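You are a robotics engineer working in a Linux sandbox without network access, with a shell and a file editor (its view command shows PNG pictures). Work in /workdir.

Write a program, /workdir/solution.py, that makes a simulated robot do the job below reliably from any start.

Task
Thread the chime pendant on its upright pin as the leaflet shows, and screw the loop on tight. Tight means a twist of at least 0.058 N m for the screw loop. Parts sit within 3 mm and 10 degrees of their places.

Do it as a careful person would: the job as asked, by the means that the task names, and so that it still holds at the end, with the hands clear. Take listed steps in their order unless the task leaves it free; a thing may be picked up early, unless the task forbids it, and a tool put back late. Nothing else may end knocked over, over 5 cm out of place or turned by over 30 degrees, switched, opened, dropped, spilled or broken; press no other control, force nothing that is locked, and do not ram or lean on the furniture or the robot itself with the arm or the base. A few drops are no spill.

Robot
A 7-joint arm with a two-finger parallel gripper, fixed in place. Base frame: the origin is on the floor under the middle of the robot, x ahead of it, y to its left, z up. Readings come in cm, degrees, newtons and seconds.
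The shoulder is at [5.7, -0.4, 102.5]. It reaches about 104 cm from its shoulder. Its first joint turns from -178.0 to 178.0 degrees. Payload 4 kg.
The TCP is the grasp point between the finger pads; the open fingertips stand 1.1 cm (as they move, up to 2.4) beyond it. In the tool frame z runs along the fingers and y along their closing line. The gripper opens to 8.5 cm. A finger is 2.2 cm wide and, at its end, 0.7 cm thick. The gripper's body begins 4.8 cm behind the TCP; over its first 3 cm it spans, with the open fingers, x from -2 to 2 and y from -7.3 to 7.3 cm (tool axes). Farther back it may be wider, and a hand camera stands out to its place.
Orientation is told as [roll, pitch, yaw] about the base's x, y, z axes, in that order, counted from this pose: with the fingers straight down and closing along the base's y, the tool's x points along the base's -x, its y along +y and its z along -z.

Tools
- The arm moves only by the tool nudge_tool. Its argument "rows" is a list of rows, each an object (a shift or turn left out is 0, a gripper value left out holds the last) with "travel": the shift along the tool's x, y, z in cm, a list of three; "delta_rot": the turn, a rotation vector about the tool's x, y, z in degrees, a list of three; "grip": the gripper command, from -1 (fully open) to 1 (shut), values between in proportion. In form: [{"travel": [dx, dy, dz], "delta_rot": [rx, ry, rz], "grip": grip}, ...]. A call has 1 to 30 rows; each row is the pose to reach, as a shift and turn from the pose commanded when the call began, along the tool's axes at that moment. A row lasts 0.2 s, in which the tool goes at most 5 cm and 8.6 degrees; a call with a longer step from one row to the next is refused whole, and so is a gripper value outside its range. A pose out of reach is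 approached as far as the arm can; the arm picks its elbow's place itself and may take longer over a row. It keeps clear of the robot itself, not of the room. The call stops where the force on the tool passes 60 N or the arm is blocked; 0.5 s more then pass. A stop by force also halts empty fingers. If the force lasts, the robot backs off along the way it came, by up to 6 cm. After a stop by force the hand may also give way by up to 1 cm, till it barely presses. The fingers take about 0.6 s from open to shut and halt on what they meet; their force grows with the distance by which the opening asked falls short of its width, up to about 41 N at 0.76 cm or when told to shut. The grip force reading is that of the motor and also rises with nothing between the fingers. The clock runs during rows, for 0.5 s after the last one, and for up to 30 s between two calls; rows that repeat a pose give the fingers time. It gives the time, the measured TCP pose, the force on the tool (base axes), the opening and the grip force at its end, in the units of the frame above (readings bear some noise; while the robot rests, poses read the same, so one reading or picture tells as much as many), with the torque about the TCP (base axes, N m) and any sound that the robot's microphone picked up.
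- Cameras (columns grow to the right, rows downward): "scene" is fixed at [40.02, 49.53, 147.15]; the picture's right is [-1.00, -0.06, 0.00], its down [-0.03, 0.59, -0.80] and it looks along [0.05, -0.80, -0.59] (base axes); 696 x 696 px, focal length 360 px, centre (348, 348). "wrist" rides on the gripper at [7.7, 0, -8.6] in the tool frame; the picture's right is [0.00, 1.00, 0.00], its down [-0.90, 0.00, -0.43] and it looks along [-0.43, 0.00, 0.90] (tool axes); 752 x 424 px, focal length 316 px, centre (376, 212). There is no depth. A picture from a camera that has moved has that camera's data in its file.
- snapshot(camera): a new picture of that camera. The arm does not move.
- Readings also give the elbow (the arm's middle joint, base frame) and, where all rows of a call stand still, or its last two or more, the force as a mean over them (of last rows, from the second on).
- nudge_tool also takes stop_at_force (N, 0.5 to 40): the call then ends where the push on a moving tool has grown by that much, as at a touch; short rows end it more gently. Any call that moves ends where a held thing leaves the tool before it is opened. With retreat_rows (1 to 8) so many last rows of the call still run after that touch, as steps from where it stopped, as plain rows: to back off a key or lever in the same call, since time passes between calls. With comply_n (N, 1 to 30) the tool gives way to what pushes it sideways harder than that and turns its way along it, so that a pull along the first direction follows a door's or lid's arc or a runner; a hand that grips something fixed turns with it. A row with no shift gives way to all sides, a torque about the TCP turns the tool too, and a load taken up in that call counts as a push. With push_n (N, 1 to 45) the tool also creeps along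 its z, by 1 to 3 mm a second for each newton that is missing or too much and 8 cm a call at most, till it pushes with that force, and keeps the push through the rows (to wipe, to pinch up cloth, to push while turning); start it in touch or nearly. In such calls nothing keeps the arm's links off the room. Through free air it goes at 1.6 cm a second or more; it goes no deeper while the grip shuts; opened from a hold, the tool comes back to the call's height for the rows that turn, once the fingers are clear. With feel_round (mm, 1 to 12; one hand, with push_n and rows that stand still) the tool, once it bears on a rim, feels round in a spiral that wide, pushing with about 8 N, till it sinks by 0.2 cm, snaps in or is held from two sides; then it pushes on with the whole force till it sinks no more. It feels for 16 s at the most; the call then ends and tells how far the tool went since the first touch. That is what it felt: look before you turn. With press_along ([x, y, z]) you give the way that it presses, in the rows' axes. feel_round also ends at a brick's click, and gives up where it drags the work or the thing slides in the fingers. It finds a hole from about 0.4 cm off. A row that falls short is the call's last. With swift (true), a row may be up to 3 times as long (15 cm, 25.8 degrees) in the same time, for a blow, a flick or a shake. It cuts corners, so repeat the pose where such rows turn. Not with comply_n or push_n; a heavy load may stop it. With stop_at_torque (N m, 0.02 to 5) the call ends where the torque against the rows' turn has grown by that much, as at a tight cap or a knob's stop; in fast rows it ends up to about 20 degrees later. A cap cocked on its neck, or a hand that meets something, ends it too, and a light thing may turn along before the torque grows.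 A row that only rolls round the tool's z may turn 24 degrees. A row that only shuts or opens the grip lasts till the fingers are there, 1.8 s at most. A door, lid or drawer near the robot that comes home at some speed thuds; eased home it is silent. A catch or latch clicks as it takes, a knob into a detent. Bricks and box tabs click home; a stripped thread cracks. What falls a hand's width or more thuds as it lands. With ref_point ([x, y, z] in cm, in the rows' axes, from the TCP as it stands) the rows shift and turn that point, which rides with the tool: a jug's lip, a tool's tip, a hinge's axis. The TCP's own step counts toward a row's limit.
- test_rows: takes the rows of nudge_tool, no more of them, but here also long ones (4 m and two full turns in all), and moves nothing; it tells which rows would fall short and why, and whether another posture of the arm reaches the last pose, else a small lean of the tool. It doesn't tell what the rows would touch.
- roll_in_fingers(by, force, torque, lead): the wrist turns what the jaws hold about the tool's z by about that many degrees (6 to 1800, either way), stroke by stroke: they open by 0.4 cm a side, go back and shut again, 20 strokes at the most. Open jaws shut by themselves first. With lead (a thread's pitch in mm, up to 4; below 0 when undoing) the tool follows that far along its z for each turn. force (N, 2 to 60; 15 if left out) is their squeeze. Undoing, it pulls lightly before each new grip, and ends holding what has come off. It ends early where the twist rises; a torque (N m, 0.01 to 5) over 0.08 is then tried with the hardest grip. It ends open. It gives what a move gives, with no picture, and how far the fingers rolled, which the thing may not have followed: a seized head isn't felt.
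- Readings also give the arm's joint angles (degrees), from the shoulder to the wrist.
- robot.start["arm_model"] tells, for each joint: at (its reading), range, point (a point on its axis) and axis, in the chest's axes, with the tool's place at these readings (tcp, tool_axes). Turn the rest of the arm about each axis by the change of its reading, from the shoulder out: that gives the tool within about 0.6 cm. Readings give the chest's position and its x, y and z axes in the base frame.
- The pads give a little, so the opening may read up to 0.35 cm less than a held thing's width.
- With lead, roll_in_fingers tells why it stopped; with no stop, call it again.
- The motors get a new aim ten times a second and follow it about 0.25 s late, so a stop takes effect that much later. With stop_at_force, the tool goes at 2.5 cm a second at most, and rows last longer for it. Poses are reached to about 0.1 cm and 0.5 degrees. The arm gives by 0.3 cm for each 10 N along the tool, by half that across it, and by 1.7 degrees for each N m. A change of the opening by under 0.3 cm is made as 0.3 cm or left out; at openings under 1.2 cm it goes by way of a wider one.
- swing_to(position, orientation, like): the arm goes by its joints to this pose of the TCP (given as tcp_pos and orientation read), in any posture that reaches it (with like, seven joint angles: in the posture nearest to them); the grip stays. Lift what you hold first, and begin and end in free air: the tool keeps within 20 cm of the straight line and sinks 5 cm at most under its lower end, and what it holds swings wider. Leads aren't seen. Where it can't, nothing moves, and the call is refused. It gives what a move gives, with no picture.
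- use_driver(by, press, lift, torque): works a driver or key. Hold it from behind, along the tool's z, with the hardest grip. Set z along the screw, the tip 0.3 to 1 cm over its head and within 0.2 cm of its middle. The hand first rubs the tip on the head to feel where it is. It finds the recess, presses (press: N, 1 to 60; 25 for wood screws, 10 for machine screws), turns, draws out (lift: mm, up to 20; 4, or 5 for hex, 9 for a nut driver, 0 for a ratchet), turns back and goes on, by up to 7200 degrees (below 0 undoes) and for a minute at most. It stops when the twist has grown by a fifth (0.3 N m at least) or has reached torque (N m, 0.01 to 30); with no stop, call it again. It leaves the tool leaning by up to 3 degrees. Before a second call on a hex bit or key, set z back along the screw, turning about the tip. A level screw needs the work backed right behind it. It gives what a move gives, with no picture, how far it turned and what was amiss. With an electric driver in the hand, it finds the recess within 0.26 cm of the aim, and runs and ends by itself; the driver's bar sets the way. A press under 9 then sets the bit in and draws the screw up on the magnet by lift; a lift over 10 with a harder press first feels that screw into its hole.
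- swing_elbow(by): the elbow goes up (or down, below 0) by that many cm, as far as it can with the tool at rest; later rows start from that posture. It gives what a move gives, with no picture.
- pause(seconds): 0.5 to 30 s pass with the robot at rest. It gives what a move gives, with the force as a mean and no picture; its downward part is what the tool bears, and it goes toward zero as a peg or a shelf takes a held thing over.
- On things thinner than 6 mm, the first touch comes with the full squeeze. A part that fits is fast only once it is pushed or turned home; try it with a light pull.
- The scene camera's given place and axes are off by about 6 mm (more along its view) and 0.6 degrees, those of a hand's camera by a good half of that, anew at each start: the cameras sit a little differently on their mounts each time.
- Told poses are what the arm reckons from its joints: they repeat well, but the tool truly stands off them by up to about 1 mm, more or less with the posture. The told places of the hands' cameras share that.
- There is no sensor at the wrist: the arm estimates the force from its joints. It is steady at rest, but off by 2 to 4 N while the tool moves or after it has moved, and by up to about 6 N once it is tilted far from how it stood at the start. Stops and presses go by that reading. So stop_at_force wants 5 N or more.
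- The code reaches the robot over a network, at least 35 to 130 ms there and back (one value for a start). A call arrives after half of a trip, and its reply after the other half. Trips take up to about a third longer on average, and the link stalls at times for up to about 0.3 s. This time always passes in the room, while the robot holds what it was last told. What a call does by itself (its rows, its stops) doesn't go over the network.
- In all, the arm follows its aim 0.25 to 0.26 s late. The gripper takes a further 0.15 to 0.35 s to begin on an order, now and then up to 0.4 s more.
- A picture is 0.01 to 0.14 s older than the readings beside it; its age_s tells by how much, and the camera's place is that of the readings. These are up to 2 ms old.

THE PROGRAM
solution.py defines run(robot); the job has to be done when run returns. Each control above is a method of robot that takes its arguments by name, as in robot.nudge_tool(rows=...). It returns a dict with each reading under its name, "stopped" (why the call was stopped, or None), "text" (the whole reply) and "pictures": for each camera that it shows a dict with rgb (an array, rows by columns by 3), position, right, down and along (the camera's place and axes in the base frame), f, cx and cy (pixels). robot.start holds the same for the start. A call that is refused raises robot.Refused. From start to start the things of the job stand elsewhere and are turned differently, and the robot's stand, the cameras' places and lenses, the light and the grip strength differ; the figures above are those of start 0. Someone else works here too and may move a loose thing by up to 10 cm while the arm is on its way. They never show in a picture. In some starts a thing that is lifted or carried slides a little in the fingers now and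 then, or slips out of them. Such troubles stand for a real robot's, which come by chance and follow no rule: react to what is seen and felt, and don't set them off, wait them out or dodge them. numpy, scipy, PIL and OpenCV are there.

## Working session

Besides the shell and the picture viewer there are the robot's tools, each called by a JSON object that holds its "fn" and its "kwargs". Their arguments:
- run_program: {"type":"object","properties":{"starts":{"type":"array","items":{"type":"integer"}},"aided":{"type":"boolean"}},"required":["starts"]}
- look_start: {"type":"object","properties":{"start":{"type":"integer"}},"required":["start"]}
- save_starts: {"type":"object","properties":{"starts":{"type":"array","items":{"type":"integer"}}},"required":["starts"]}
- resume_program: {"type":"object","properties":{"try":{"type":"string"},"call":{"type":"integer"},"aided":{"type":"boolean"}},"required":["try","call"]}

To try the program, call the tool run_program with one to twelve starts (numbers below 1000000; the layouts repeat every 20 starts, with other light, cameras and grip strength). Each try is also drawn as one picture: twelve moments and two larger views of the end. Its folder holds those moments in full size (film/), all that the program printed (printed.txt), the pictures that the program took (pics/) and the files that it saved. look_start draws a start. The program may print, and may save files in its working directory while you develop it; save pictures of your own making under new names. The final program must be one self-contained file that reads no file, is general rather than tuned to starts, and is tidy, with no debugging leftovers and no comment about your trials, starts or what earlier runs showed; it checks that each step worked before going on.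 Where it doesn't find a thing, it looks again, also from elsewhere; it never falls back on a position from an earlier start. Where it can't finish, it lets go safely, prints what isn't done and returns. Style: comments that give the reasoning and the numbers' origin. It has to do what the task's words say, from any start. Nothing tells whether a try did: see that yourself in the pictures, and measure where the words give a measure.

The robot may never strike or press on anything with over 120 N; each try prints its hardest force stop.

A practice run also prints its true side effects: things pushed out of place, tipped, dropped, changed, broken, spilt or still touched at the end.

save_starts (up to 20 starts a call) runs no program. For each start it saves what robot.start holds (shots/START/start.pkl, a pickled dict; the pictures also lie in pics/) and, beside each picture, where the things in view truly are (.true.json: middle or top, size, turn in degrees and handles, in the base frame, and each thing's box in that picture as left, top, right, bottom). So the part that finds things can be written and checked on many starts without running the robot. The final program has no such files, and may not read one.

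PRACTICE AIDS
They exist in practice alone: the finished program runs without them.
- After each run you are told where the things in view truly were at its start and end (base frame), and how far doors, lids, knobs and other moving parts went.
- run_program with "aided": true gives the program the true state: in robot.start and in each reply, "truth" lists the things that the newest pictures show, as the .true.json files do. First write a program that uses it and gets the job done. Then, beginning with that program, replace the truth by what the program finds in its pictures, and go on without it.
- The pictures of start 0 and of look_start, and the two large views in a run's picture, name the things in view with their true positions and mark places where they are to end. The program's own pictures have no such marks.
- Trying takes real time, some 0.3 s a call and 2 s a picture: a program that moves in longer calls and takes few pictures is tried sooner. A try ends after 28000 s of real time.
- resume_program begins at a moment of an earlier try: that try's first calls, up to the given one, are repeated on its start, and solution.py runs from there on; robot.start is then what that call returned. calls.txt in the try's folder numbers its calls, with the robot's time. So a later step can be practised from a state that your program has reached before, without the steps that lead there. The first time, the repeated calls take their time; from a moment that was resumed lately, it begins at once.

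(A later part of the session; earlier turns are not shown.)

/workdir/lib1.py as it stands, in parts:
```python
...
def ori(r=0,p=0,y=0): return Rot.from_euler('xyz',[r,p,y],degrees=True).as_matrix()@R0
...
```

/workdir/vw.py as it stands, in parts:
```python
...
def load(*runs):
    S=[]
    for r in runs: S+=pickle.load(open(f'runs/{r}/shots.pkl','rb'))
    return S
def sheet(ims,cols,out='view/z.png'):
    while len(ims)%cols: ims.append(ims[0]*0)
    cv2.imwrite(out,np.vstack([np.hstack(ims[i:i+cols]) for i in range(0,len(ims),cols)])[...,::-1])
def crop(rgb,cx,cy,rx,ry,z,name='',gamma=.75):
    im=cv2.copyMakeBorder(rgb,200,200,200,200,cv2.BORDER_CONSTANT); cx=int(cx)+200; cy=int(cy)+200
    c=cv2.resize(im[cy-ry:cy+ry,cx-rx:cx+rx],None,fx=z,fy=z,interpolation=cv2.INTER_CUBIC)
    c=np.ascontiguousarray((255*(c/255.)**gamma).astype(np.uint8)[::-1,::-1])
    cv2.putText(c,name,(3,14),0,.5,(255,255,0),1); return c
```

```bash
cd /workdir && ls && cat lib1.py && cat solution.py | tail -120 && cat vw.py
```

```text
lib0.py
lib1.py
pics
runs
shots
solution.py
start0
view
vw.py
import numpy as np, cv2, pickle
from scipy.spatial.transform import Rotation as Rot
R0=np.diag([-1.,1,-1])
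def ori(r=0,p=0,y=0): return Rot.from_euler('xyz',[r,p,y],degrees=True).as_matrix()@R0
def tip(w): return 1.1+np.sqrt(5.715**2-(w/2-.55)**2)-4.356
def gcmd(w): return float(np.clip(1-2*w/8.5,-1,1))
class Arm:
    def __init__(s,robot):
        s.r=robot; s.last=robot.start; s.shots=[]; s.p,s.R=s.pose(); s.truth={}
    def pose(s): return np.array(s.last['tcp_pos'],float), ori(*s.last['orientation'])
    def pr(s,tag):
        r=s.last; print(tag,r['t'],r['tcp_pos'],'cmd',np.round(s.p,2),r['orientation'],'F',r['force'],r['wrist_torque'],'w',r['width'],r['grip_force'],r['stopped'] or '',r.get('sound',''),r.get('sounds',''))
    def move(s,p,R=None,w=None,step=4.0,rstep=7.0,hold=2,**kw):
        R=s.R if R is None else R; p=np.array(p,float)
        d=s.R.T@(p-s.p); rv=Rot.from_matrix(s.R.T@R).as_rotvec(degrees=True)
        n=max(1,int(np.ceil(max(np.linalg.norm(d)/step,np.linalg.norm(rv)/rstep))))
        n=min(n,30-hold)
        rows=[]
        for i in list(range(1,n+1))+[n]*hold:
            row={'travel':list(map(float,d*i/n)),'delta_rot':list(map(float,rv*i/n))}
            if w is not None: row['grip']=gcmd(w)
            rows.append(row)
        s.last=s.r.nudge_tool(rows=rows,**kw); s.p,s.R=p,R
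        if s.last['stopped']: s.p=s.pose()[0]
        return s.last
    def fine(s,p,tol=.03):
        p=np.array(p,float)
        for i in range(4):
            e=p-s.pose()[0]
            if np.abs(e[:2]).max()<tol: break
            q=s.p+e*.6
            s.move(q+[0,0,.3],hold=0); s.move(q)
    def grip(s,w):
        s.last=s.r.nudge_tool(rows=[{'grip':gcmd(w)}]); return s.last
    def snap(s,name,cam='wrist'):
        r=s.r.snapshot(camera=cam); p=r['pictures'][cam]
        s.shots.append(dict(name=name,pic=p,pose=s.pose(),width=s.last['width'],truth=r.get('truth'),joints=s.last['joint angles']))
        s.seen=r.get('truth')
        return p
    def save(s): pickle.dump(s.shots,open('shots.pkl','wb'))
    def near(s,xy,rad=3):
        T=s.seen or []
        if isinstance(T,dict): T=T.get('things',T)
        old=getattr(s,'old',set()); new=set()
        for t in T:
            if np.hypot(*(np.array(t['centre'][:2])-xy))<rad and 'board' not in t['name']:
                new.add(f"{t['name'][:9]} {t['centre'][:2]} y{t['yaw']} t{t['tilt']} {t['foot_top_z']}")
        if new-old: print('    T',' | '.join(sorted(new-old)))
        s.old=new
PARTS=[('carn',(-5.5,8),1.3,.9,0.05),('spacer',(-5.5,-8),1.4,.5,-.05),('cup',(4,10),4.1,1.5,.9),('ball',(-5.5,18.5),1.6,1.4,.35),('band',(4,18.5),4.5,.9,.1),('cap',(4,-10),4.1,1.5,0.0),
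('spacer',(-5.5,-13.25),1.4,.5,0),('turq',(.4,-18.5),1.5,1.0,.1),('lapis',(-5.5,13.25),1.3,.9,.1),('spacer',(-5.5,-18.5),1.4,.5,0),('carn',(6.2,-18.5),1.3,.9,.1),('loop',(-6.2,0),1.3,2.3,.2)]
import numpy as np, cv2, pickle
from scipy.spatial.transform import Rotation as Rot
R0=np.diag([-1.,1,-1])
def ori(r=0,p=0,y=0): return Rot.from_euler('xyz',[r,p,y],degrees=True).as_matrix()@R0
def tip(w): return 1.1+np.sqrt(5.715**2-(w/2-.55)**2)-4.356
def gcmd(w): return float(np.clip(1-2*w/8.5,-1,1))
class Arm:
    def __init__(s,robot):
        s.r=robot; s.last=robot.start; s.shots=[]; s.p,s.R=s.pose(); s.truth={}
    def pose(s): return np.array(s.last['tcp_pos'],float), ori(*s.last['orientation'])
    def pr(s,tag):
        r=s.last; print(tag,r['t'],r['tcp_pos'],'cmd',np.round(s.p,2),r['orientation'],'F',r['force'],r['wrist_torque'],'w',r['width'],r['grip_force'],r['stopped'] or '',r.get('sound',''),r.get('sounds',''))
    def move(s,p,R=None,w=None,step=4.0,rstep=7.0,hold=2,**kw):
        R=s.R if R is None else R; p=np.array(p,float)
        d=s.R.T@(p-s.p); rv=Rot.from_matrix(s.R.T@R).as_rotvec(degrees=True)
        n=max(1,int(np.ceil(max(np.linalg.norm(d)/step,np.linalg.norm(rv)/rstep))))
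        n=min(n,30-hold)
        rows=[]
        for i in list(range(1,n+1))+[n]*hold:
            row={'travel':list(map(float,d*i/n)),'delta_rot':list(map(float,rv*i/n))}
            if w is not None: row['grip']=gcmd(w)
            rows.append(row)
        s.last=s.r.nudge_tool(rows=rows,**kw); s.p,s.R=p,R
        if s.last['stopped']: s.p=s.pose()[0]
        return s.last
    def fine(s,p,tol=.03):
        p=np.array(p,float)
        for i in range(4):
            e=p-s.pose()[0]
            if np.abs(e[:2]).max()<tol: break
            q=s.p+e*.6
            s.move(q+[0,0,.3],hold=0); s.move(q)
    def grip(s,w):
        s.last=s.r.nudge_tool(rows=[{'grip':gcmd(w)}]); return s.last
    def snap(s,name,cam='wrist'):
        r=s.r.snapshot(camera=cam); p=r['pictures'][cam]
        s.shots.append(dict(name=name,pic=p,pose=s.pose(),width=s.last['width'],truth=r.get('truth'),joints=s.last['joint angles']))
        s.seen=r.get('truth')
        return p
    def save(s): pickle.dump(s.shots,open('shots.pkl','wb'))
    def near(s,xy,rad=3):
        T=s.seen or []
        if isinstance(T,dict): T=T.get('things',T)
        old=getattr(s,'old',set()); new=set()
        for t in T:
            if np.hypot(*(np.array(t['centre'][:2])-xy))<rad and 'board' not in t['name']:
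                new.add(f"{t['name'][:9]} {t['centre'][:2]} y{t['yaw']} t{t['tilt']} {t['foot_top_z']}")
        if new-old: print('    T',' | '.join(sorted(new-old)))
        s.old=new
PARTS=[('carn',(-5.5,8),1.3,.9,0.05),('spacer',(-5.5,-8),1.4,.5,-.05),('cup',(4,10),4.1,1.5,.9),('ball',(-5.5,18.5),1.6,1.4,.35),('band',(4,18.5),4.5,.9,.1),('cap',(4,-10),4.1,1.5,0.0),
('spacer',(-5.5,-13.25),1.4,.5,0),('turq',(.4,-18.5),1.5,1.0,.1),('lapis',(-5.5,13.25),1.3,.9,.1),('spacer',(-5.5,-18.5),1.4,.5,0),('carn',(6.2,-18.5),1.3,.9,.1),('loop',(-6.2,0),1.3,2.3,.2)]
def run(robot):
    a=Arm(robot); TOP=102.3; YAW=25; W=ori(0,0,YAW)
    state={}
    def things(): return a.last.get('truth') or []
    def see(name):
        a.snap(name); return a.seen
    def find(T,name,xy,rad=14):
        c=[t for t in T if t['name']==name and np.hypot(*(np.array(t['centre'][:2])-xy))<rad]
        return min(c,key=lambda t:np.hypot(*(np.array(t['centre'][:2])-xy))) if c else None
    NAME=dict(carn='carnelian bead',spacer='fluted spacer',cup='pierced dome',cap='pierced dome',ball='chime ball',band='gilt band',turq='turquoise bead',lapis='lapis bead',loop='screw loop')
    rel=[95.7,95.7,94.7,95.9,96.0,96.7,97.9,98.4,99.4,100.3,100.8,102.05]
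    try:
        a.last=robot.swing_to(position=[42,0,120],orientation=[0,0,YAW],like=[0,10,0,80,0,90,-155]); a.p,a.R=a.pose(); a.pr('swing'); print(a.last['joint angles'])
        a.move([48,0,120],W); T=see('look')
        b=[t for t in T if t['name']=='bead board'][0]; pin=np.array(b['centre'][:2]); print(b)
        for j,(off,yaw,rx,ry) in enumerate([((0,0,110),0,0,0),((0,0,110),45,0,0),((0,0,110),90,0,0),((0,0,110),135,0,0),((0,0,112),90,0,22),((0,0,112),25,0,22),((4,0,110),25,0,-15),((0,6,110),25,20,0),((0,-6,110),25,-20,0),((3,0,120),25,0,0),((0,0,107),25,0,0)]):
            a.move([pin[0]+off[0],pin[1]+off[1],off[2]],ori(0,0,yaw)@Rot.from_euler('xy',[rx,ry],degrees=True).as_matrix(),hold=3); T=see(f'cal{j}')
        for t in T:
            if t['name'] in ('bead board','pendant leaflet'): print(t['name'],np.round(np.array(t['centre'][:2])-pin,1),t['yaw'])
        for k,(name,off,D,H,low) in enumerate(PARTS):
            home=xy=pin+off; z0=91.9
            for attempt in range(3):
                tag=f'{k}_{attempt}'
                zt=z0+max(low,.1 if z0<91.5 else -1)+tip(D); hang=zt-z0
                a.move([*xy,108],W,w=D+1.2); a.move([*xy,zt+3.5]); t=find(see(tag+'hover'),NAME[name],xy)
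                if t is None: print(name,'not seen'); return
                if np.hypot(*(np.array(t['centre'][:2])-xy))>.15 or abs(t['foot_top_z'][0]-z0)>.15 or 5<t['tilt']<175:
                    print(name,'MOVED',np.round(np.array(t['centre'][:2])-home,1),t['tilt'],t['foot_top_z'])
                    if 8<t['tilt']<172: return
                    xy=np.array(t['centre'][:2]); z0=t['foot_top_z'][0]; zt=z0+max(low,.1 if z0<91.5 else -1)+tip(D); hang=zt-z0; a.move([*xy,zt+3.5]); see(tag+'hover2')
                a.move([*xy,zt],step=1.5); a.grip(D-.3); see(tag+'grip'); g=a.last['grip_force']
                lost=False; log=''
                for p,st in (([*xy,zt+1.2],.5),([*xy,TOP+hang+1.5],4),([*pin,TOP+hang+1.5],4)):
                    r=a.move(p,step=st)
                    t=find(things(),NAME[name],a.pose()[0][:2],3)
                    if t: log+=f" {np.round(np.array(t['centre'])-a.pose()[0]+[0,0,hang-H/2],1).tolist()}t{t['tilt']}"
                    if r['stopped']: a.pr('LOST '+name); print([l for l in r['text'].split('\n') if l.startswith(('sound','heard'))]); lost=True; see(tag+'lost'); break
                print(name,g,log)
                if not lost: break
            else: return
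            a.fine([*pin,a.p[2]]); see(f'{k}above')
            a.move([*a.p[:2],TOP+hang+.2-(1 if name=='cap' else 0)],step=.5)
            if name=='loop': a.move([*a.p[:2],rel[k]+hang],step=.1,stop_at_force=6); see(f'{k}in'); return
            r=a.move([*a.p[:2],a.p[2]-1.4],step=.2,stop_at_force=6); see(f'{k}in')
            if r['stopped']: a.pr('stop'); a.near(pin); return
            r=a.move([*a.p[:2],rel[k]+hang],step=.5,stop_at_force=6)
            if r['stopped']: a.pr('stop2'); a.near(pin)
            a.grip(D+.6); a.move([*a.p[:2],107]); t=[t for t in see(f'{k}after') if t['name']==NAME[name] and np.hypot(*(np.array(t['centre'][:2])-pin))<2]; print('   ',[(x['foot_top_z'][0],x['tilt']) for x in t])
    finally: a.save()
import pickle,cv2,numpy as np
def load(*runs):
    S=[]
    for r in runs: S+=pickle.load(open(f'runs/{r}/shots.pkl','rb'))
    return S
def sheet(ims,cols,out='view/z.png'):
    while len(ims)%cols: ims.append(ims[0]*0)
    cv2.imwrite(out,np.vstack([np.hstack(ims[i:i+cols]) for i in range(0,len(ims),cols)])[...,::-1])
def crop(rgb,cx,cy,rx,ry,z,name='',gamma=.75):
    im=cv2.copyMakeBorder(rgb,200,200,200,200,cv2.BORDER_CONSTANT); cx=int(cx)+200; cy=int(cy)+200
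    c=cv2.resize(im[cy-ry:cy+ry,cx-rx:cx+rx],None,fx=z,fy=z,interpolation=cv2.INTER_CUBIC)
    c=np.ascontiguousarray((255*(c/255.)**gamma).astype(np.uint8)[::-1,::-1])
    cv2.putText(c,name,(3,14),0,.5,(255,255,0),1); return c
```

```bash
cd /workdir && ls runs && for s in 1 3 4 6 8 13; do echo == $s; head -30 runs/013_start$s/calls.txt | cut -c1-220; done
```

```text
002_start1
003_start0
004_start0
005_start0
006_start0
007_start0
008_start0
009_start0
010_start0
011_start0
012_start0
013_start1
013_start13
013_start3
013_start4
013_start6
013_start8
== 1
1 15.1 s swing_to
2 16.6 s nudge_tool
3 16.7 s snapshot
4 18.8 s nudge_tool
5 19.1 s snapshot
6 21.8 s nudge_tool
7 21.9 s snapshot
8 24.6 s nudge_tool
9 24.7 s snapshot
10 27.3 s nudge_tool
11 27.5 s snapshot
12 30.3 s nudge_tool
13 30.5 s snapshot
14 33.0 s nudge_tool
15 33.1 s snapshot
16 35.6 s nudge_tool
17 35.7 s snapshot
18 37.8 s nudge_tool
19 37.9 s snapshot
20 41.5 s nudge_tool
21 41.7 s snapshot
22 43.8 s nudge_tool
23 44.0 s snapshot
24 46.0 s nudge_tool
25 46.2 s snapshot
26 47.9 s nudge_tool
27 49.5 s nudge_tool
28 49.7 s snapshot
29 51.3 s nudge_tool
30 52.6 s nudge_tool
== 3
1 14.9 s swing_to
2 16.3 s nudge_tool
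3 16.5 s snapshot
4 19.1 s nudge_tool
5 19.3 s snapshot
6 21.9 s nudge_tool
7 22.1 s snapshot
8 24.7 s nudge_tool
9 24.9 s snapshot
10 27.5 s nudge_tool
11 27.6 s snapshot
12 30.5 s nudge_tool
13 30.8 s snapshot
14 31.6 s nudge_tool
15 31.7 s snapshot
16 34.2 s nudge_tool
17 34.3 s snapshot
18 36.5 s nudge_tool
19 36.6 s snapshot
20 38.6 s nudge_tool
21 38.8 s snapshot
22 41.0 s nudge_tool
23 41.2 s snapshot
24 43.2 s nudge_tool
25 43.4 s snapshot
26 45.0 s nudge_tool
27 46.6 s nudge_tool
28 46.8 s snapshot
== 4
1 1.9 s swing_to
2 3.2 s nudge_tool
3 3.3 s snapshot
4 5.5 s nudge_tool
5 5.6 s snapshot
6 8.2 s nudge_tool
7 8.3 s snapshot
8 10.8 s nudge_tool
9 10.9 s snapshot
10 13.5 s nudge_tool
11 13.6 s snapshot
12 16.4 s nudge_tool
13 16.4 s snapshot
14 19.0 s nudge_tool
15 19.1 s snapshot
16 21.4 s nudge_tool
17 21.5 s snapshot
18 23.5 s nudge_tool
19 23.6 s snapshot
20 26.0 s nudge_tool
21 26.0 s snapshot
22 28.0 s nudge_tool
23 28.1 s snapshot
24 30.1 s nudge_tool
25 30.2 s snapshot
26 31.8 s nudge_tool
27 33.3 s nudge_tool
28 33.4 s snapshot
29 35.0 s nudge_tool
30 36.8 s nudge_tool
== 6
1 15.9 s swing_to
2 17.3 s nudge_tool
3 17.3 s snapshot
4 19.3 s nudge_tool
5 19.4 s snapshot
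6 21.9 s nudge_tool
7 22.0 s snapshot
8 24.6 s nudge_tool
9 24.7 s snapshot
10 27.2 s nudge_tool
11 27.3 s snapshot
12 30.1 s nudge_tool
13 30.2 s snapshot
14 32.7 s nudge_tool
15 32.8 s snapshot
16 35.2 s nudge_tool
17 35.2 s snapshot
18 37.2 s nudge_tool
19 37.3 s snapshot
20 40.1 s nudge_tool
21 40.2 s snapshot
22 42.2 s nudge_tool
23 42.2 s snapshot
24 44.3 s nudge_tool
25 44.3 s snapshot
26 45.9 s nudge_tool
27 47.5 s nudge_tool
28 47.5 s snapshot
29 49.1 s nudge_tool
30 50.7 s nudge_tool
== 8
1 16.4 s swing_to
2 17.7 s nudge_tool
3 17.8 s snapshot
4 19.8 s nudge_tool
5 19.8 s snapshot
6 22.4 s nudge_tool
7 22.4 s snapshot
8 25.0 s nudge_tool
9 25.0 s snapshot
10 27.6 s nudge_tool
11 27.6 s snapshot
12 30.4 s nudge_tool
13 30.4 s snapshot
14 33.6 s nudge_tool
15 33.7 s snapshot
16 36.0 s nudge_tool
17 36.1 s snapshot
18 38.0 s nudge_tool
19 38.1 s snapshot
20 40.5 s nudge_tool
21 40.5 s snapshot
22 42.5 s nudge_tool
23 42.5 s snapshot
24 44.5 s nudge_tool
25 44.5 s snapshot
26 46.1 s nudge_tool
27 47.6 s nudge_tool
28 47.7 s snapshot
29 49.3 s nudge_tool
30 50.6 s nudge_tool
== 13
1 16.0 s swing_to
2 17.4 s nudge_tool
3 17.4 s snapshot
4 19.4 s nudge_tool
5 19.5 s snapshot
6 22.1 s nudge_tool
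7 22.2 s snapshot
8 24.8 s nudge_tool
9 24.9 s snapshot
10 27.5 s nudge_tool
11 27.5 s snapshot
12 30.3 s nudge_tool
13 30.4 s snapshot
14 33.6 s nudge_tool
15 33.7 s snapshot
16 36.1 s nudge_tool
17 36.1 s snapshot
18 38.1 s nudge_tool
19 38.2 s snapshot
20 40.6 s nudge_tool
21 40.7 s snapshot
22 42.7 s nudge_tool
23 42.8 s snapshot
24 44.7 s nudge_tool
25 44.8 s snapshot
26 46.4 s nudge_tool
27 48.0 s nudge_tool
28 48.1 s snapshot
29 49.7 s nudge_tool
30 51.0 s nudge_tool
```

```bash
cd /workdir && cat > an1.py <<'E'
from vw import *
from lib1 import *
for s in (1,3,4,6,8,13):
    S=load(f'013_start{s}')
    b=[t for t in S[0]['truth'] if t['name']=='bead board'][0]; pin=np.array(b['centre'][:2])
    print('==',s,pin)
    C=[((0,0,110),0,0,0),((0,0,110),45,0,0),((0,0,110),90,0,0),((0,0,110),135,0,0),((0,0,112),90,0,22),((0,0,112),25,0,22),((4,0,110),25,0,-15),((0,6,110),25,20,0),((0,-6,110),25,-20,0),((3,0,120),25,0,0),((0,0,107),25,0,0)]
    p,R=S[0]['pose']; print('look',p-[48,0,120],Rot.from_matrix(ori(0,0,25).T@R).as_rotvec(degrees=True).round(1),S[0]['joints'])
    for sh,(off,yaw,rx,ry) in zip(S[1:],C):
        p,R=sh['pose']; Rw=ori(0,0,yaw)@Rot.from_euler('xy',[rx,ry],degrees=True).as_matrix()
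        print(sh['name'],(p-[*(pin+off[:2]),off[2]]).round(2),Rot.from_matrix(Rw.T@R).as_rotvec(degrees=True).round(1),sh['joints'])
E
python an1.py
```

```text
== 1 [55.5  0. ]
look [ 0.09 -0.03 -0.08] [-0.   0.4  0.2] [0.6, 16.4, 1.1, 58.7, -0.2, 105.2, -154.7]
cal0 [ 0.   -0.11 -0.08] [0.3 0.2 0.2] [8.1, 25.7, 14.3, 63.9, -5.8, 91.3, -175.4]
cal1 [ 0.04 -0.1  -0.07] [-0.1  0.5  0.2] [3.2, 25.7, 5.9, 63.4, -2.3, 91.4, -133.1]
cal2 [ 0.01 -0.13 -0.07] [-0.3  0.1  0.1] [-1.6, 25.8, -2.5, 63.3, 1.2, 91.2, -90.7]
cal3 [ 0.01 -0.1  -0.1 ] [-0.4  0.1  0.6] [-6.1, 26.2, -10.9, 63.2, 5.1, 91.2, -49.1]
cal4 [ 0.04 -0.07 -0.04] [-0.4  0.2  0.1] [13.1, 27.9, 0.2, 60.3, 21.6, 96.9, -101.4]
cal5 [ 0.   -0.13  0.02] [  7.8  -0.4 -18.1] [15.2, 40.6, 21.7, 38.9, 2.6, 117.1, -131.1]
cal6 [-0.21  1.23  0.1 ] [ -4.7   0.  -18.9] [4.5, 22.8, 15.8, 70.1, -18.2, 79.2, -123.8]
cal7 [-1.97 -0.43 -0.03] [  0.3  -6.8 -18.5] [31.6, 15.1, 18.3, 82.9, 13.3, 72.7, -152.5]
cal8 [ 1.94  0.28 -0.01] [  0.3   6.4 -18.6] [-18.1, 45.5, -19.1, 33.2, 0.2, 117.5, -132.4]
cal9 [-0.23  0.95  0.05] [  0.4  -0.2 -19.7] [-3.0, 35.3, -14.1, 28.8, 9.3, 116.1, -139.7]
cal10 [ 0.01 -0.11  0.  ] [  0.4  -0.1 -19.7] [-9.6, 26.4, -16.2, 68.9, 7.5, 85.4, -140.9]
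== 3 [65.5  5. ]
look [ 0.05 -0.15 -0.05] [0.1 0.4 0.2] [2.5, 16.2, 4.3, 59.0, -1.0, 105.1, -153.9]
cal0 [-0.07 -0.17 -0.08] [0.2 0.3 0.1] [14.2, 45.8, 37.1, 31.0, -26.8, 108.0, -175.2]
cal1 [ 0.01 -0.19 -0.09] [-0.   0.3  0.4] [12.5, 45.2, 30.1, 30.7, -21.7, 107.2, -132.3]
cal2 [-0.03 -0.16 -0.07] [-0.3  0.3  0.2] [10.7, 44.8, 22.9, 30.5, -16.3, 106.7, -88.9]
cal3 [ 0.01 -0.22 -0.08] [-0.1 -0.1  0.5] [8.6, 44.4, 15.7, 30.5, -11.3, 106.0, -45.9]
cal4 [ 0.   -0.18 -0.04] [-0.3  0.2  0.3] [20.1, 51.1, 30.7, 18.1, -1.3, 115.3, -90.6]
cal5 [-0.11 -0.26 -0.13] [ 23.    0.3 -57.1] [18.9, 52.9, 30.7, 14.0, -2.1, 118.5, -93.3]
cal6 [-2.16  3.34 -0.08] [-15.5  -0.1 -59.5] [3.8, 46.0, 14.0, 29.2, -25.8, 104.5, -94.1]
cal7 [-5.4  -3.37 -0.18] [  0.3 -21.  -57.9] [23.7, 18.1, 18.6, 79.1, -2.2, 63.8, -99.7]
cal8 [ 0.75  5.32 -0.17] [ 15.2  12.6 -60.6] [6.0, 52.1, 16.4, 14.7, -14.2, 116.9, -94.9]
cal9 [-8.75  4.97 -1.76] [ 15.1  -9.  -61.1] [24.1, 21.3, 19.2, 58.1, -3.8, 85.2, -100.8]
cal10 [-3.41  2.05 -1.58] [ 15.1  -9.  -61.1] [20.9, 24.0, 18.6, 77.7, -5.6, 62.9, -96.5]
== 4 [50.5  5. ]
look [ 0.   -0.02  0.01] [-0.2  0.1  0. ] [4.2, 16.0, 6.9, 59.1, -2.1, 105.1, -153.1]
cal0 [ 0.   -0.02  0.  ] [0.1 0.  0. ] [30.4, 20.1, 36.5, 75.0, -11.7, 88.6, -175.3]
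cal1 [-0.06  0.    0.01] [ 0.   0.  -0.1] [24.7, 19.1, 27.5, 74.9, -8.8, 88.0, -133.1]
cal2 [-0.02 -0.03  0.03] [-0.2  0.  -0.1] [19.0, 18.8, 19.1, 74.4, -6.1, 88.0, -90.6]
cal3 [-0.01 -0.02  0.02] [ 0.  -0.2  0.1] [13.5, 18.5, 10.9, 74.3, -3.6, 87.6, -48.1]
cal4 [-0.04 -0.03  0.03] [-0.   0.   0.1] [32.6, 22.6, 20.0, 69.3, 13.8, 94.6, -103.3]
cal5 [-0.08  0.01  0.2 ] [ 1.4 -0.5 -3. ] [20.3, 35.6, 22.9, 48.0, -3.0, 117.6, -151.9]
cal6 [-0.02  0.21  0.31] [-0.7 -0.7 -3.2] [18.0, 13.6, 21.5, 83.1, -13.5, 70.9, -146.4]
cal7 [-0.33  0.06  0.21] [-0.  -1.9 -2.9] [43.6, 17.5, 23.2, 79.6, 13.1, 81.2, -175.0]
cal8 [ 0.33 -0.05  0.24] [ 0.2  0.2 -3.3] [1.3, 27.5, 24.2, 64.9, -24.9, 103.8, -132.9]
cal9 [-0.15  0.19  0.27] [-0.  -0.6 -3.2] [18.3, 25.4, 26.2, 46.2, -11.9, 109.9, -150.4]
cal10 [0.03 0.02 0.17] [-0.  -0.6 -3.2] [23.8, 19.1, 25.6, 80.0, -8.4, 82.3, -150.2]
== 6 [55.5 -5. ]
look [ 0.04 -0.01 -0.03] [ 0.1 -0.1  0.2] [0.3, 16.0, 0.7, 59.3, -0.2, 104.6, -154.8]
cal0 [ 0.02 -0.11  0.03] [ 0.2 -0.1  0.4] [-1.8, 25.7, 7.3, 63.3, -3.0, 91.1, -172.1]
cal1 [-0.01 -0.15  0.07] [ 0.1 -0.1  0.3] [-6.6, 25.7, -0.8, 63.2, 0.3, 91.0, -129.4]
cal2 [ 0.   -0.11  0.04] [ 0.  -0.1  0.1] [-12.3, 26.4, -11.1, 62.7, 4.8, 91.3, -87.7]
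cal3 [ 0.01 -0.13  0.01] [0.2 0.1 0.3] [-16.8, 27.1, -19.3, 62.7, 8.6, 91.3, -45.6]
cal4 [ 0.01 -0.14  0.1 ] [-0.1  0.1  0.3] [2.9, 26.5, -7.8, 62.6, 25.3, 94.8, -99.1]
cal5 [-0.05 -0.07  0.09] [  5.4  -0.7 -12. ] [8.5, 40.9, 20.0, 37.9, 3.2, 117.5, -132.4]
cal6 [-0.13  0.8   0.24] [ -2.6  -0.8 -12.8] [-2.3, 22.3, 14.1, 70.7, -17.6, 77.8, -124.6]
cal7 [-1.35 -0.27  0.08] [  0.5  -5.3 -12.2] [24.6, 15.1, 16.6, 82.8, 13.9, 72.3, -153.8]
cal8 [1.34 0.04 0.19] [  0.8   3.7 -12.9] [-20.7, 44.3, -6.9, 33.4, -7.8, 117.3, -129.0]
cal9 [-0.28  0.59  0.2 ] [  0.4  -0.9 -13.1] [-5.8, 34.4, -2.3, 29.3, 1.2, 115.4, -137.5]
cal10 [ 0.05 -0.08  0.17] [  0.4  -0.9 -13.1] [-8.5, 25.4, -4.0, 69.0, 1.5, 84.7, -137.1]
== 8 [50.5 -5. ]
look [ 0.01 -0.02  0.  ] [-0.  -0.1 -0.1] [2.4, 15.9, 4.1, 59.4, -1.2, 104.7, -153.7]
cal0 [-0.03 -0.06  0.01] [ 0.1  0.1 -0.1] [-1.7, 18.4, 7.3, 74.2, -2.2, 87.5, -171.3]
cal1 [-0.06 -0.04 -0.06] [0. 0. 0.] [-6.4, 18.5, 0.3, 74.3, -0.1, 87.3, -128.3]
cal2 [-0.05 -0.04 -0.01] [0.  0.  0.1] [-11.1, 18.8, -6.7, 73.9, 2.1, 87.5, -85.4]
cal3 [-0.03 -0.06 -0.01] [-0.2 -0.   0.2] [-17.6, 19.6, -16.7, 73.5, 5.7, 87.7, -43.6]
cal4 [ 0.03 -0.05  0.03] [-0.1  0.1  0.2] [3.4, 19.2, -7.2, 73.7, 24.1, 91.4, -100.8]
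cal5 [-0.01 -0.09 -0.02] [ 0.1  0.1 -0. ] [2.2, 34.2, 5.6, 49.6, 7.9, 115.7, -149.8]
cal6 [-0.01 -0.05  0.  ] [0.  0.3 0.1] [-9.4, 15.0, 2.9, 80.8, -10.0, 72.6, -140.9]
cal7 [ 0.03 -0.06 -0.04] [-0.2 -0.   0.2] [15.2, 14.1, 1.0, 83.6, 19.6, 79.1, -172.6]
cal8 [ 0.   -0.06 -0.04] [-0.2 -0.   0.1] [-21.9, 31.1, 2.4, 58.0, -14.9, 106.0, -133.2]
cal9 [-0.02 -0.01 -0.01] [-0.   0.2  0.2] [-3.8, 25.5, 4.9, 44.9, -2.1, 109.7, -147.7]
cal10 [-0.05 -0.05 -0.04] [-0.   0.2  0.2] [-3.0, 18.9, 5.2, 79.1, -1.6, 82.2, -147.1]
== 13 [ 50.5 -10. ]
look [-0.03 -0.06  0.06] [0.1 0.1 0.3] [1.8, 15.9, 3.1, 59.2, -0.8, 104.9, -154.3]
cal0 [-0.04 -0.08  0.01] [-0.2 -0.2  0.2] [-6.0, 19.5, 10.8, 72.8, -3.8, 87.9, -163.9]
cal1 [-0.01  0.01  0.02] [0.  0.  0.4] [-12.0, 19.7, 1.3, 72.4, -0.5, 87.9, -122.2]
cal2 [-0.01  0.01  0.03] [-0.1 -0.1  0.2] [-16.8, 20.1, -6.0, 72.0, 2.0, 88.2, -79.1]
cal3 [0.02 0.02 0.04] [0.1 0.  0.3] [-23.2, 20.7, -16.1, 71.9, 5.6, 88.1, -37.4]
cal4 [-0.02  0.01  0.06] [ 0.  -0.1  0.2] [-2.6, 18.4, -6.5, 74.8, 24.0, 88.5, -94.8]
cal5 [-0.03 -0.01  0.03] [-0.1 -0.1  0.4] [-2.9, 34.7, 6.2, 48.6, 9.1, 115.1, -144.2]
cal6 [-0.03  0.   -0.01] [0.1 0.  0.3] [-16.2, 16.5, 2.7, 78.8, -11.5, 74.0, -134.4]
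cal7 [ 0.04 -0.01  0.  ] [-0.2 -0.1  0. ] [8.6, 12.7, 1.2, 85.3, 19.1, 76.4, -166.0]
cal8 [-0.03 -0.04  0.  ] [ 0.1 -0.2  0. ] [-26.7, 34.4, 2.5, 52.2, -13.9, 109.2, -128.9]
cal9 [-0.03 -0.02  0.07] [ 0.1 -0.3  0.4] [-9.7, 26.6, 5.4, 43.1, -2.7, 110.1, -141.8]
cal10 [-0.06  0.04  0.04] [-0.1 -0.1  0.4] [-9.0, 19.8, 5.8, 77.7, -2.2, 82.6, -140.6]
```

```bash
cd /workdir && cat > v1.py <<'E'
from vw import *
S=load('013_start8')
print([s['name'] for s in S])
d={s['name']:s for s in S}
ims=[np.ascontiguousarray(d[n]['pic']['rgb'][::-1,::-1]) for n in ('look','cal0','cal2','cal9','cal10','cal5')]
sheet(ims,2)
E
python v1.py
```

```text
['look', 'cal0', 'cal1', 'cal2', 'cal3', 'cal4', 'cal5', 'cal6', 'cal7', 'cal8', 'cal9', 'cal10', '0_0hover', '0_0grip', '0above', '0in', '0after', '1_0hover', '1_0grip', '1above', '1in', '1after', '2_0hover', '2_0grip', '2above', '2in', '2after', '3_0hover', '3_0grip', '3above', '3in', '3after', '4_0hover', '4_0grip', '4above', '4in', '4after', '5_0hover', '5_0grip', '5above', '5in', '5after', '6_0hover', '6_0grip', '6above', '6in', '6after', '7_0hover', '7_0grip', '7above', '7in', '7after', '8_0hover', '8_0grip', '8above', '8in', '8after', '9_0hover', '9_0grip', '9above', '9in', '9after', '10_0hover', '10_0grip', '10above', '10in', '10after', '11_0hover', '11_0grip', '11above', '11in']
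```

View /workdir/view/z.png

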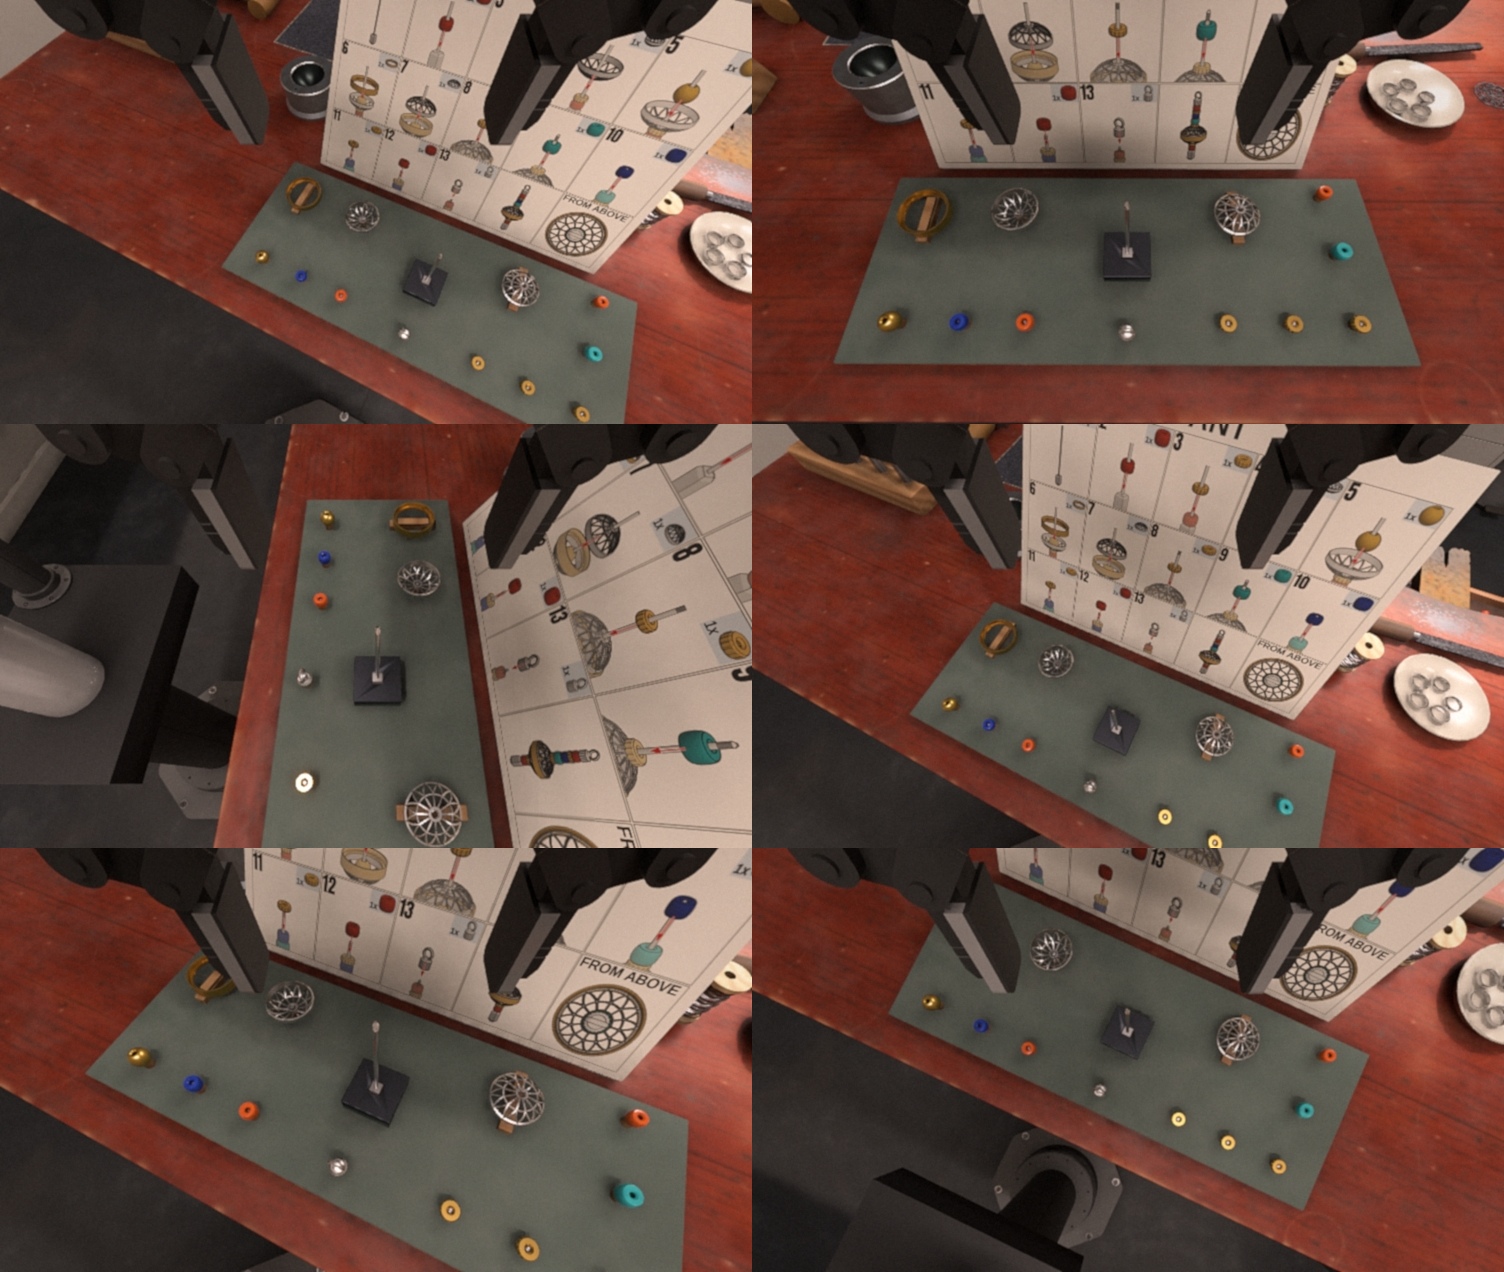

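```bash
cd /workdir && cat > v1.py <<'E'
from vw import *
import sys
S=load(sys.argv[1])
d={s['name']:s for s in S}
ims=[]
for k in map(int,sys.argv[2:]):
    for n in (f'{k}_0hover',f'{k}_0grip',f'{k}above',f'{k}in',f'{k}after'):
        if n in d: ims.append(crop(d[n]['pic']['rgb'],380,200 if 'hover' not in n and 'after' not in n else 170,75,75,2,n))
sheet(ims,5)
E
python v1.py 013_start8 0 1 2 3 4; cp view/z.png view/z1.png; python v1.py 013_start8 5 7 8 10 11
```

```text
(no output)
```

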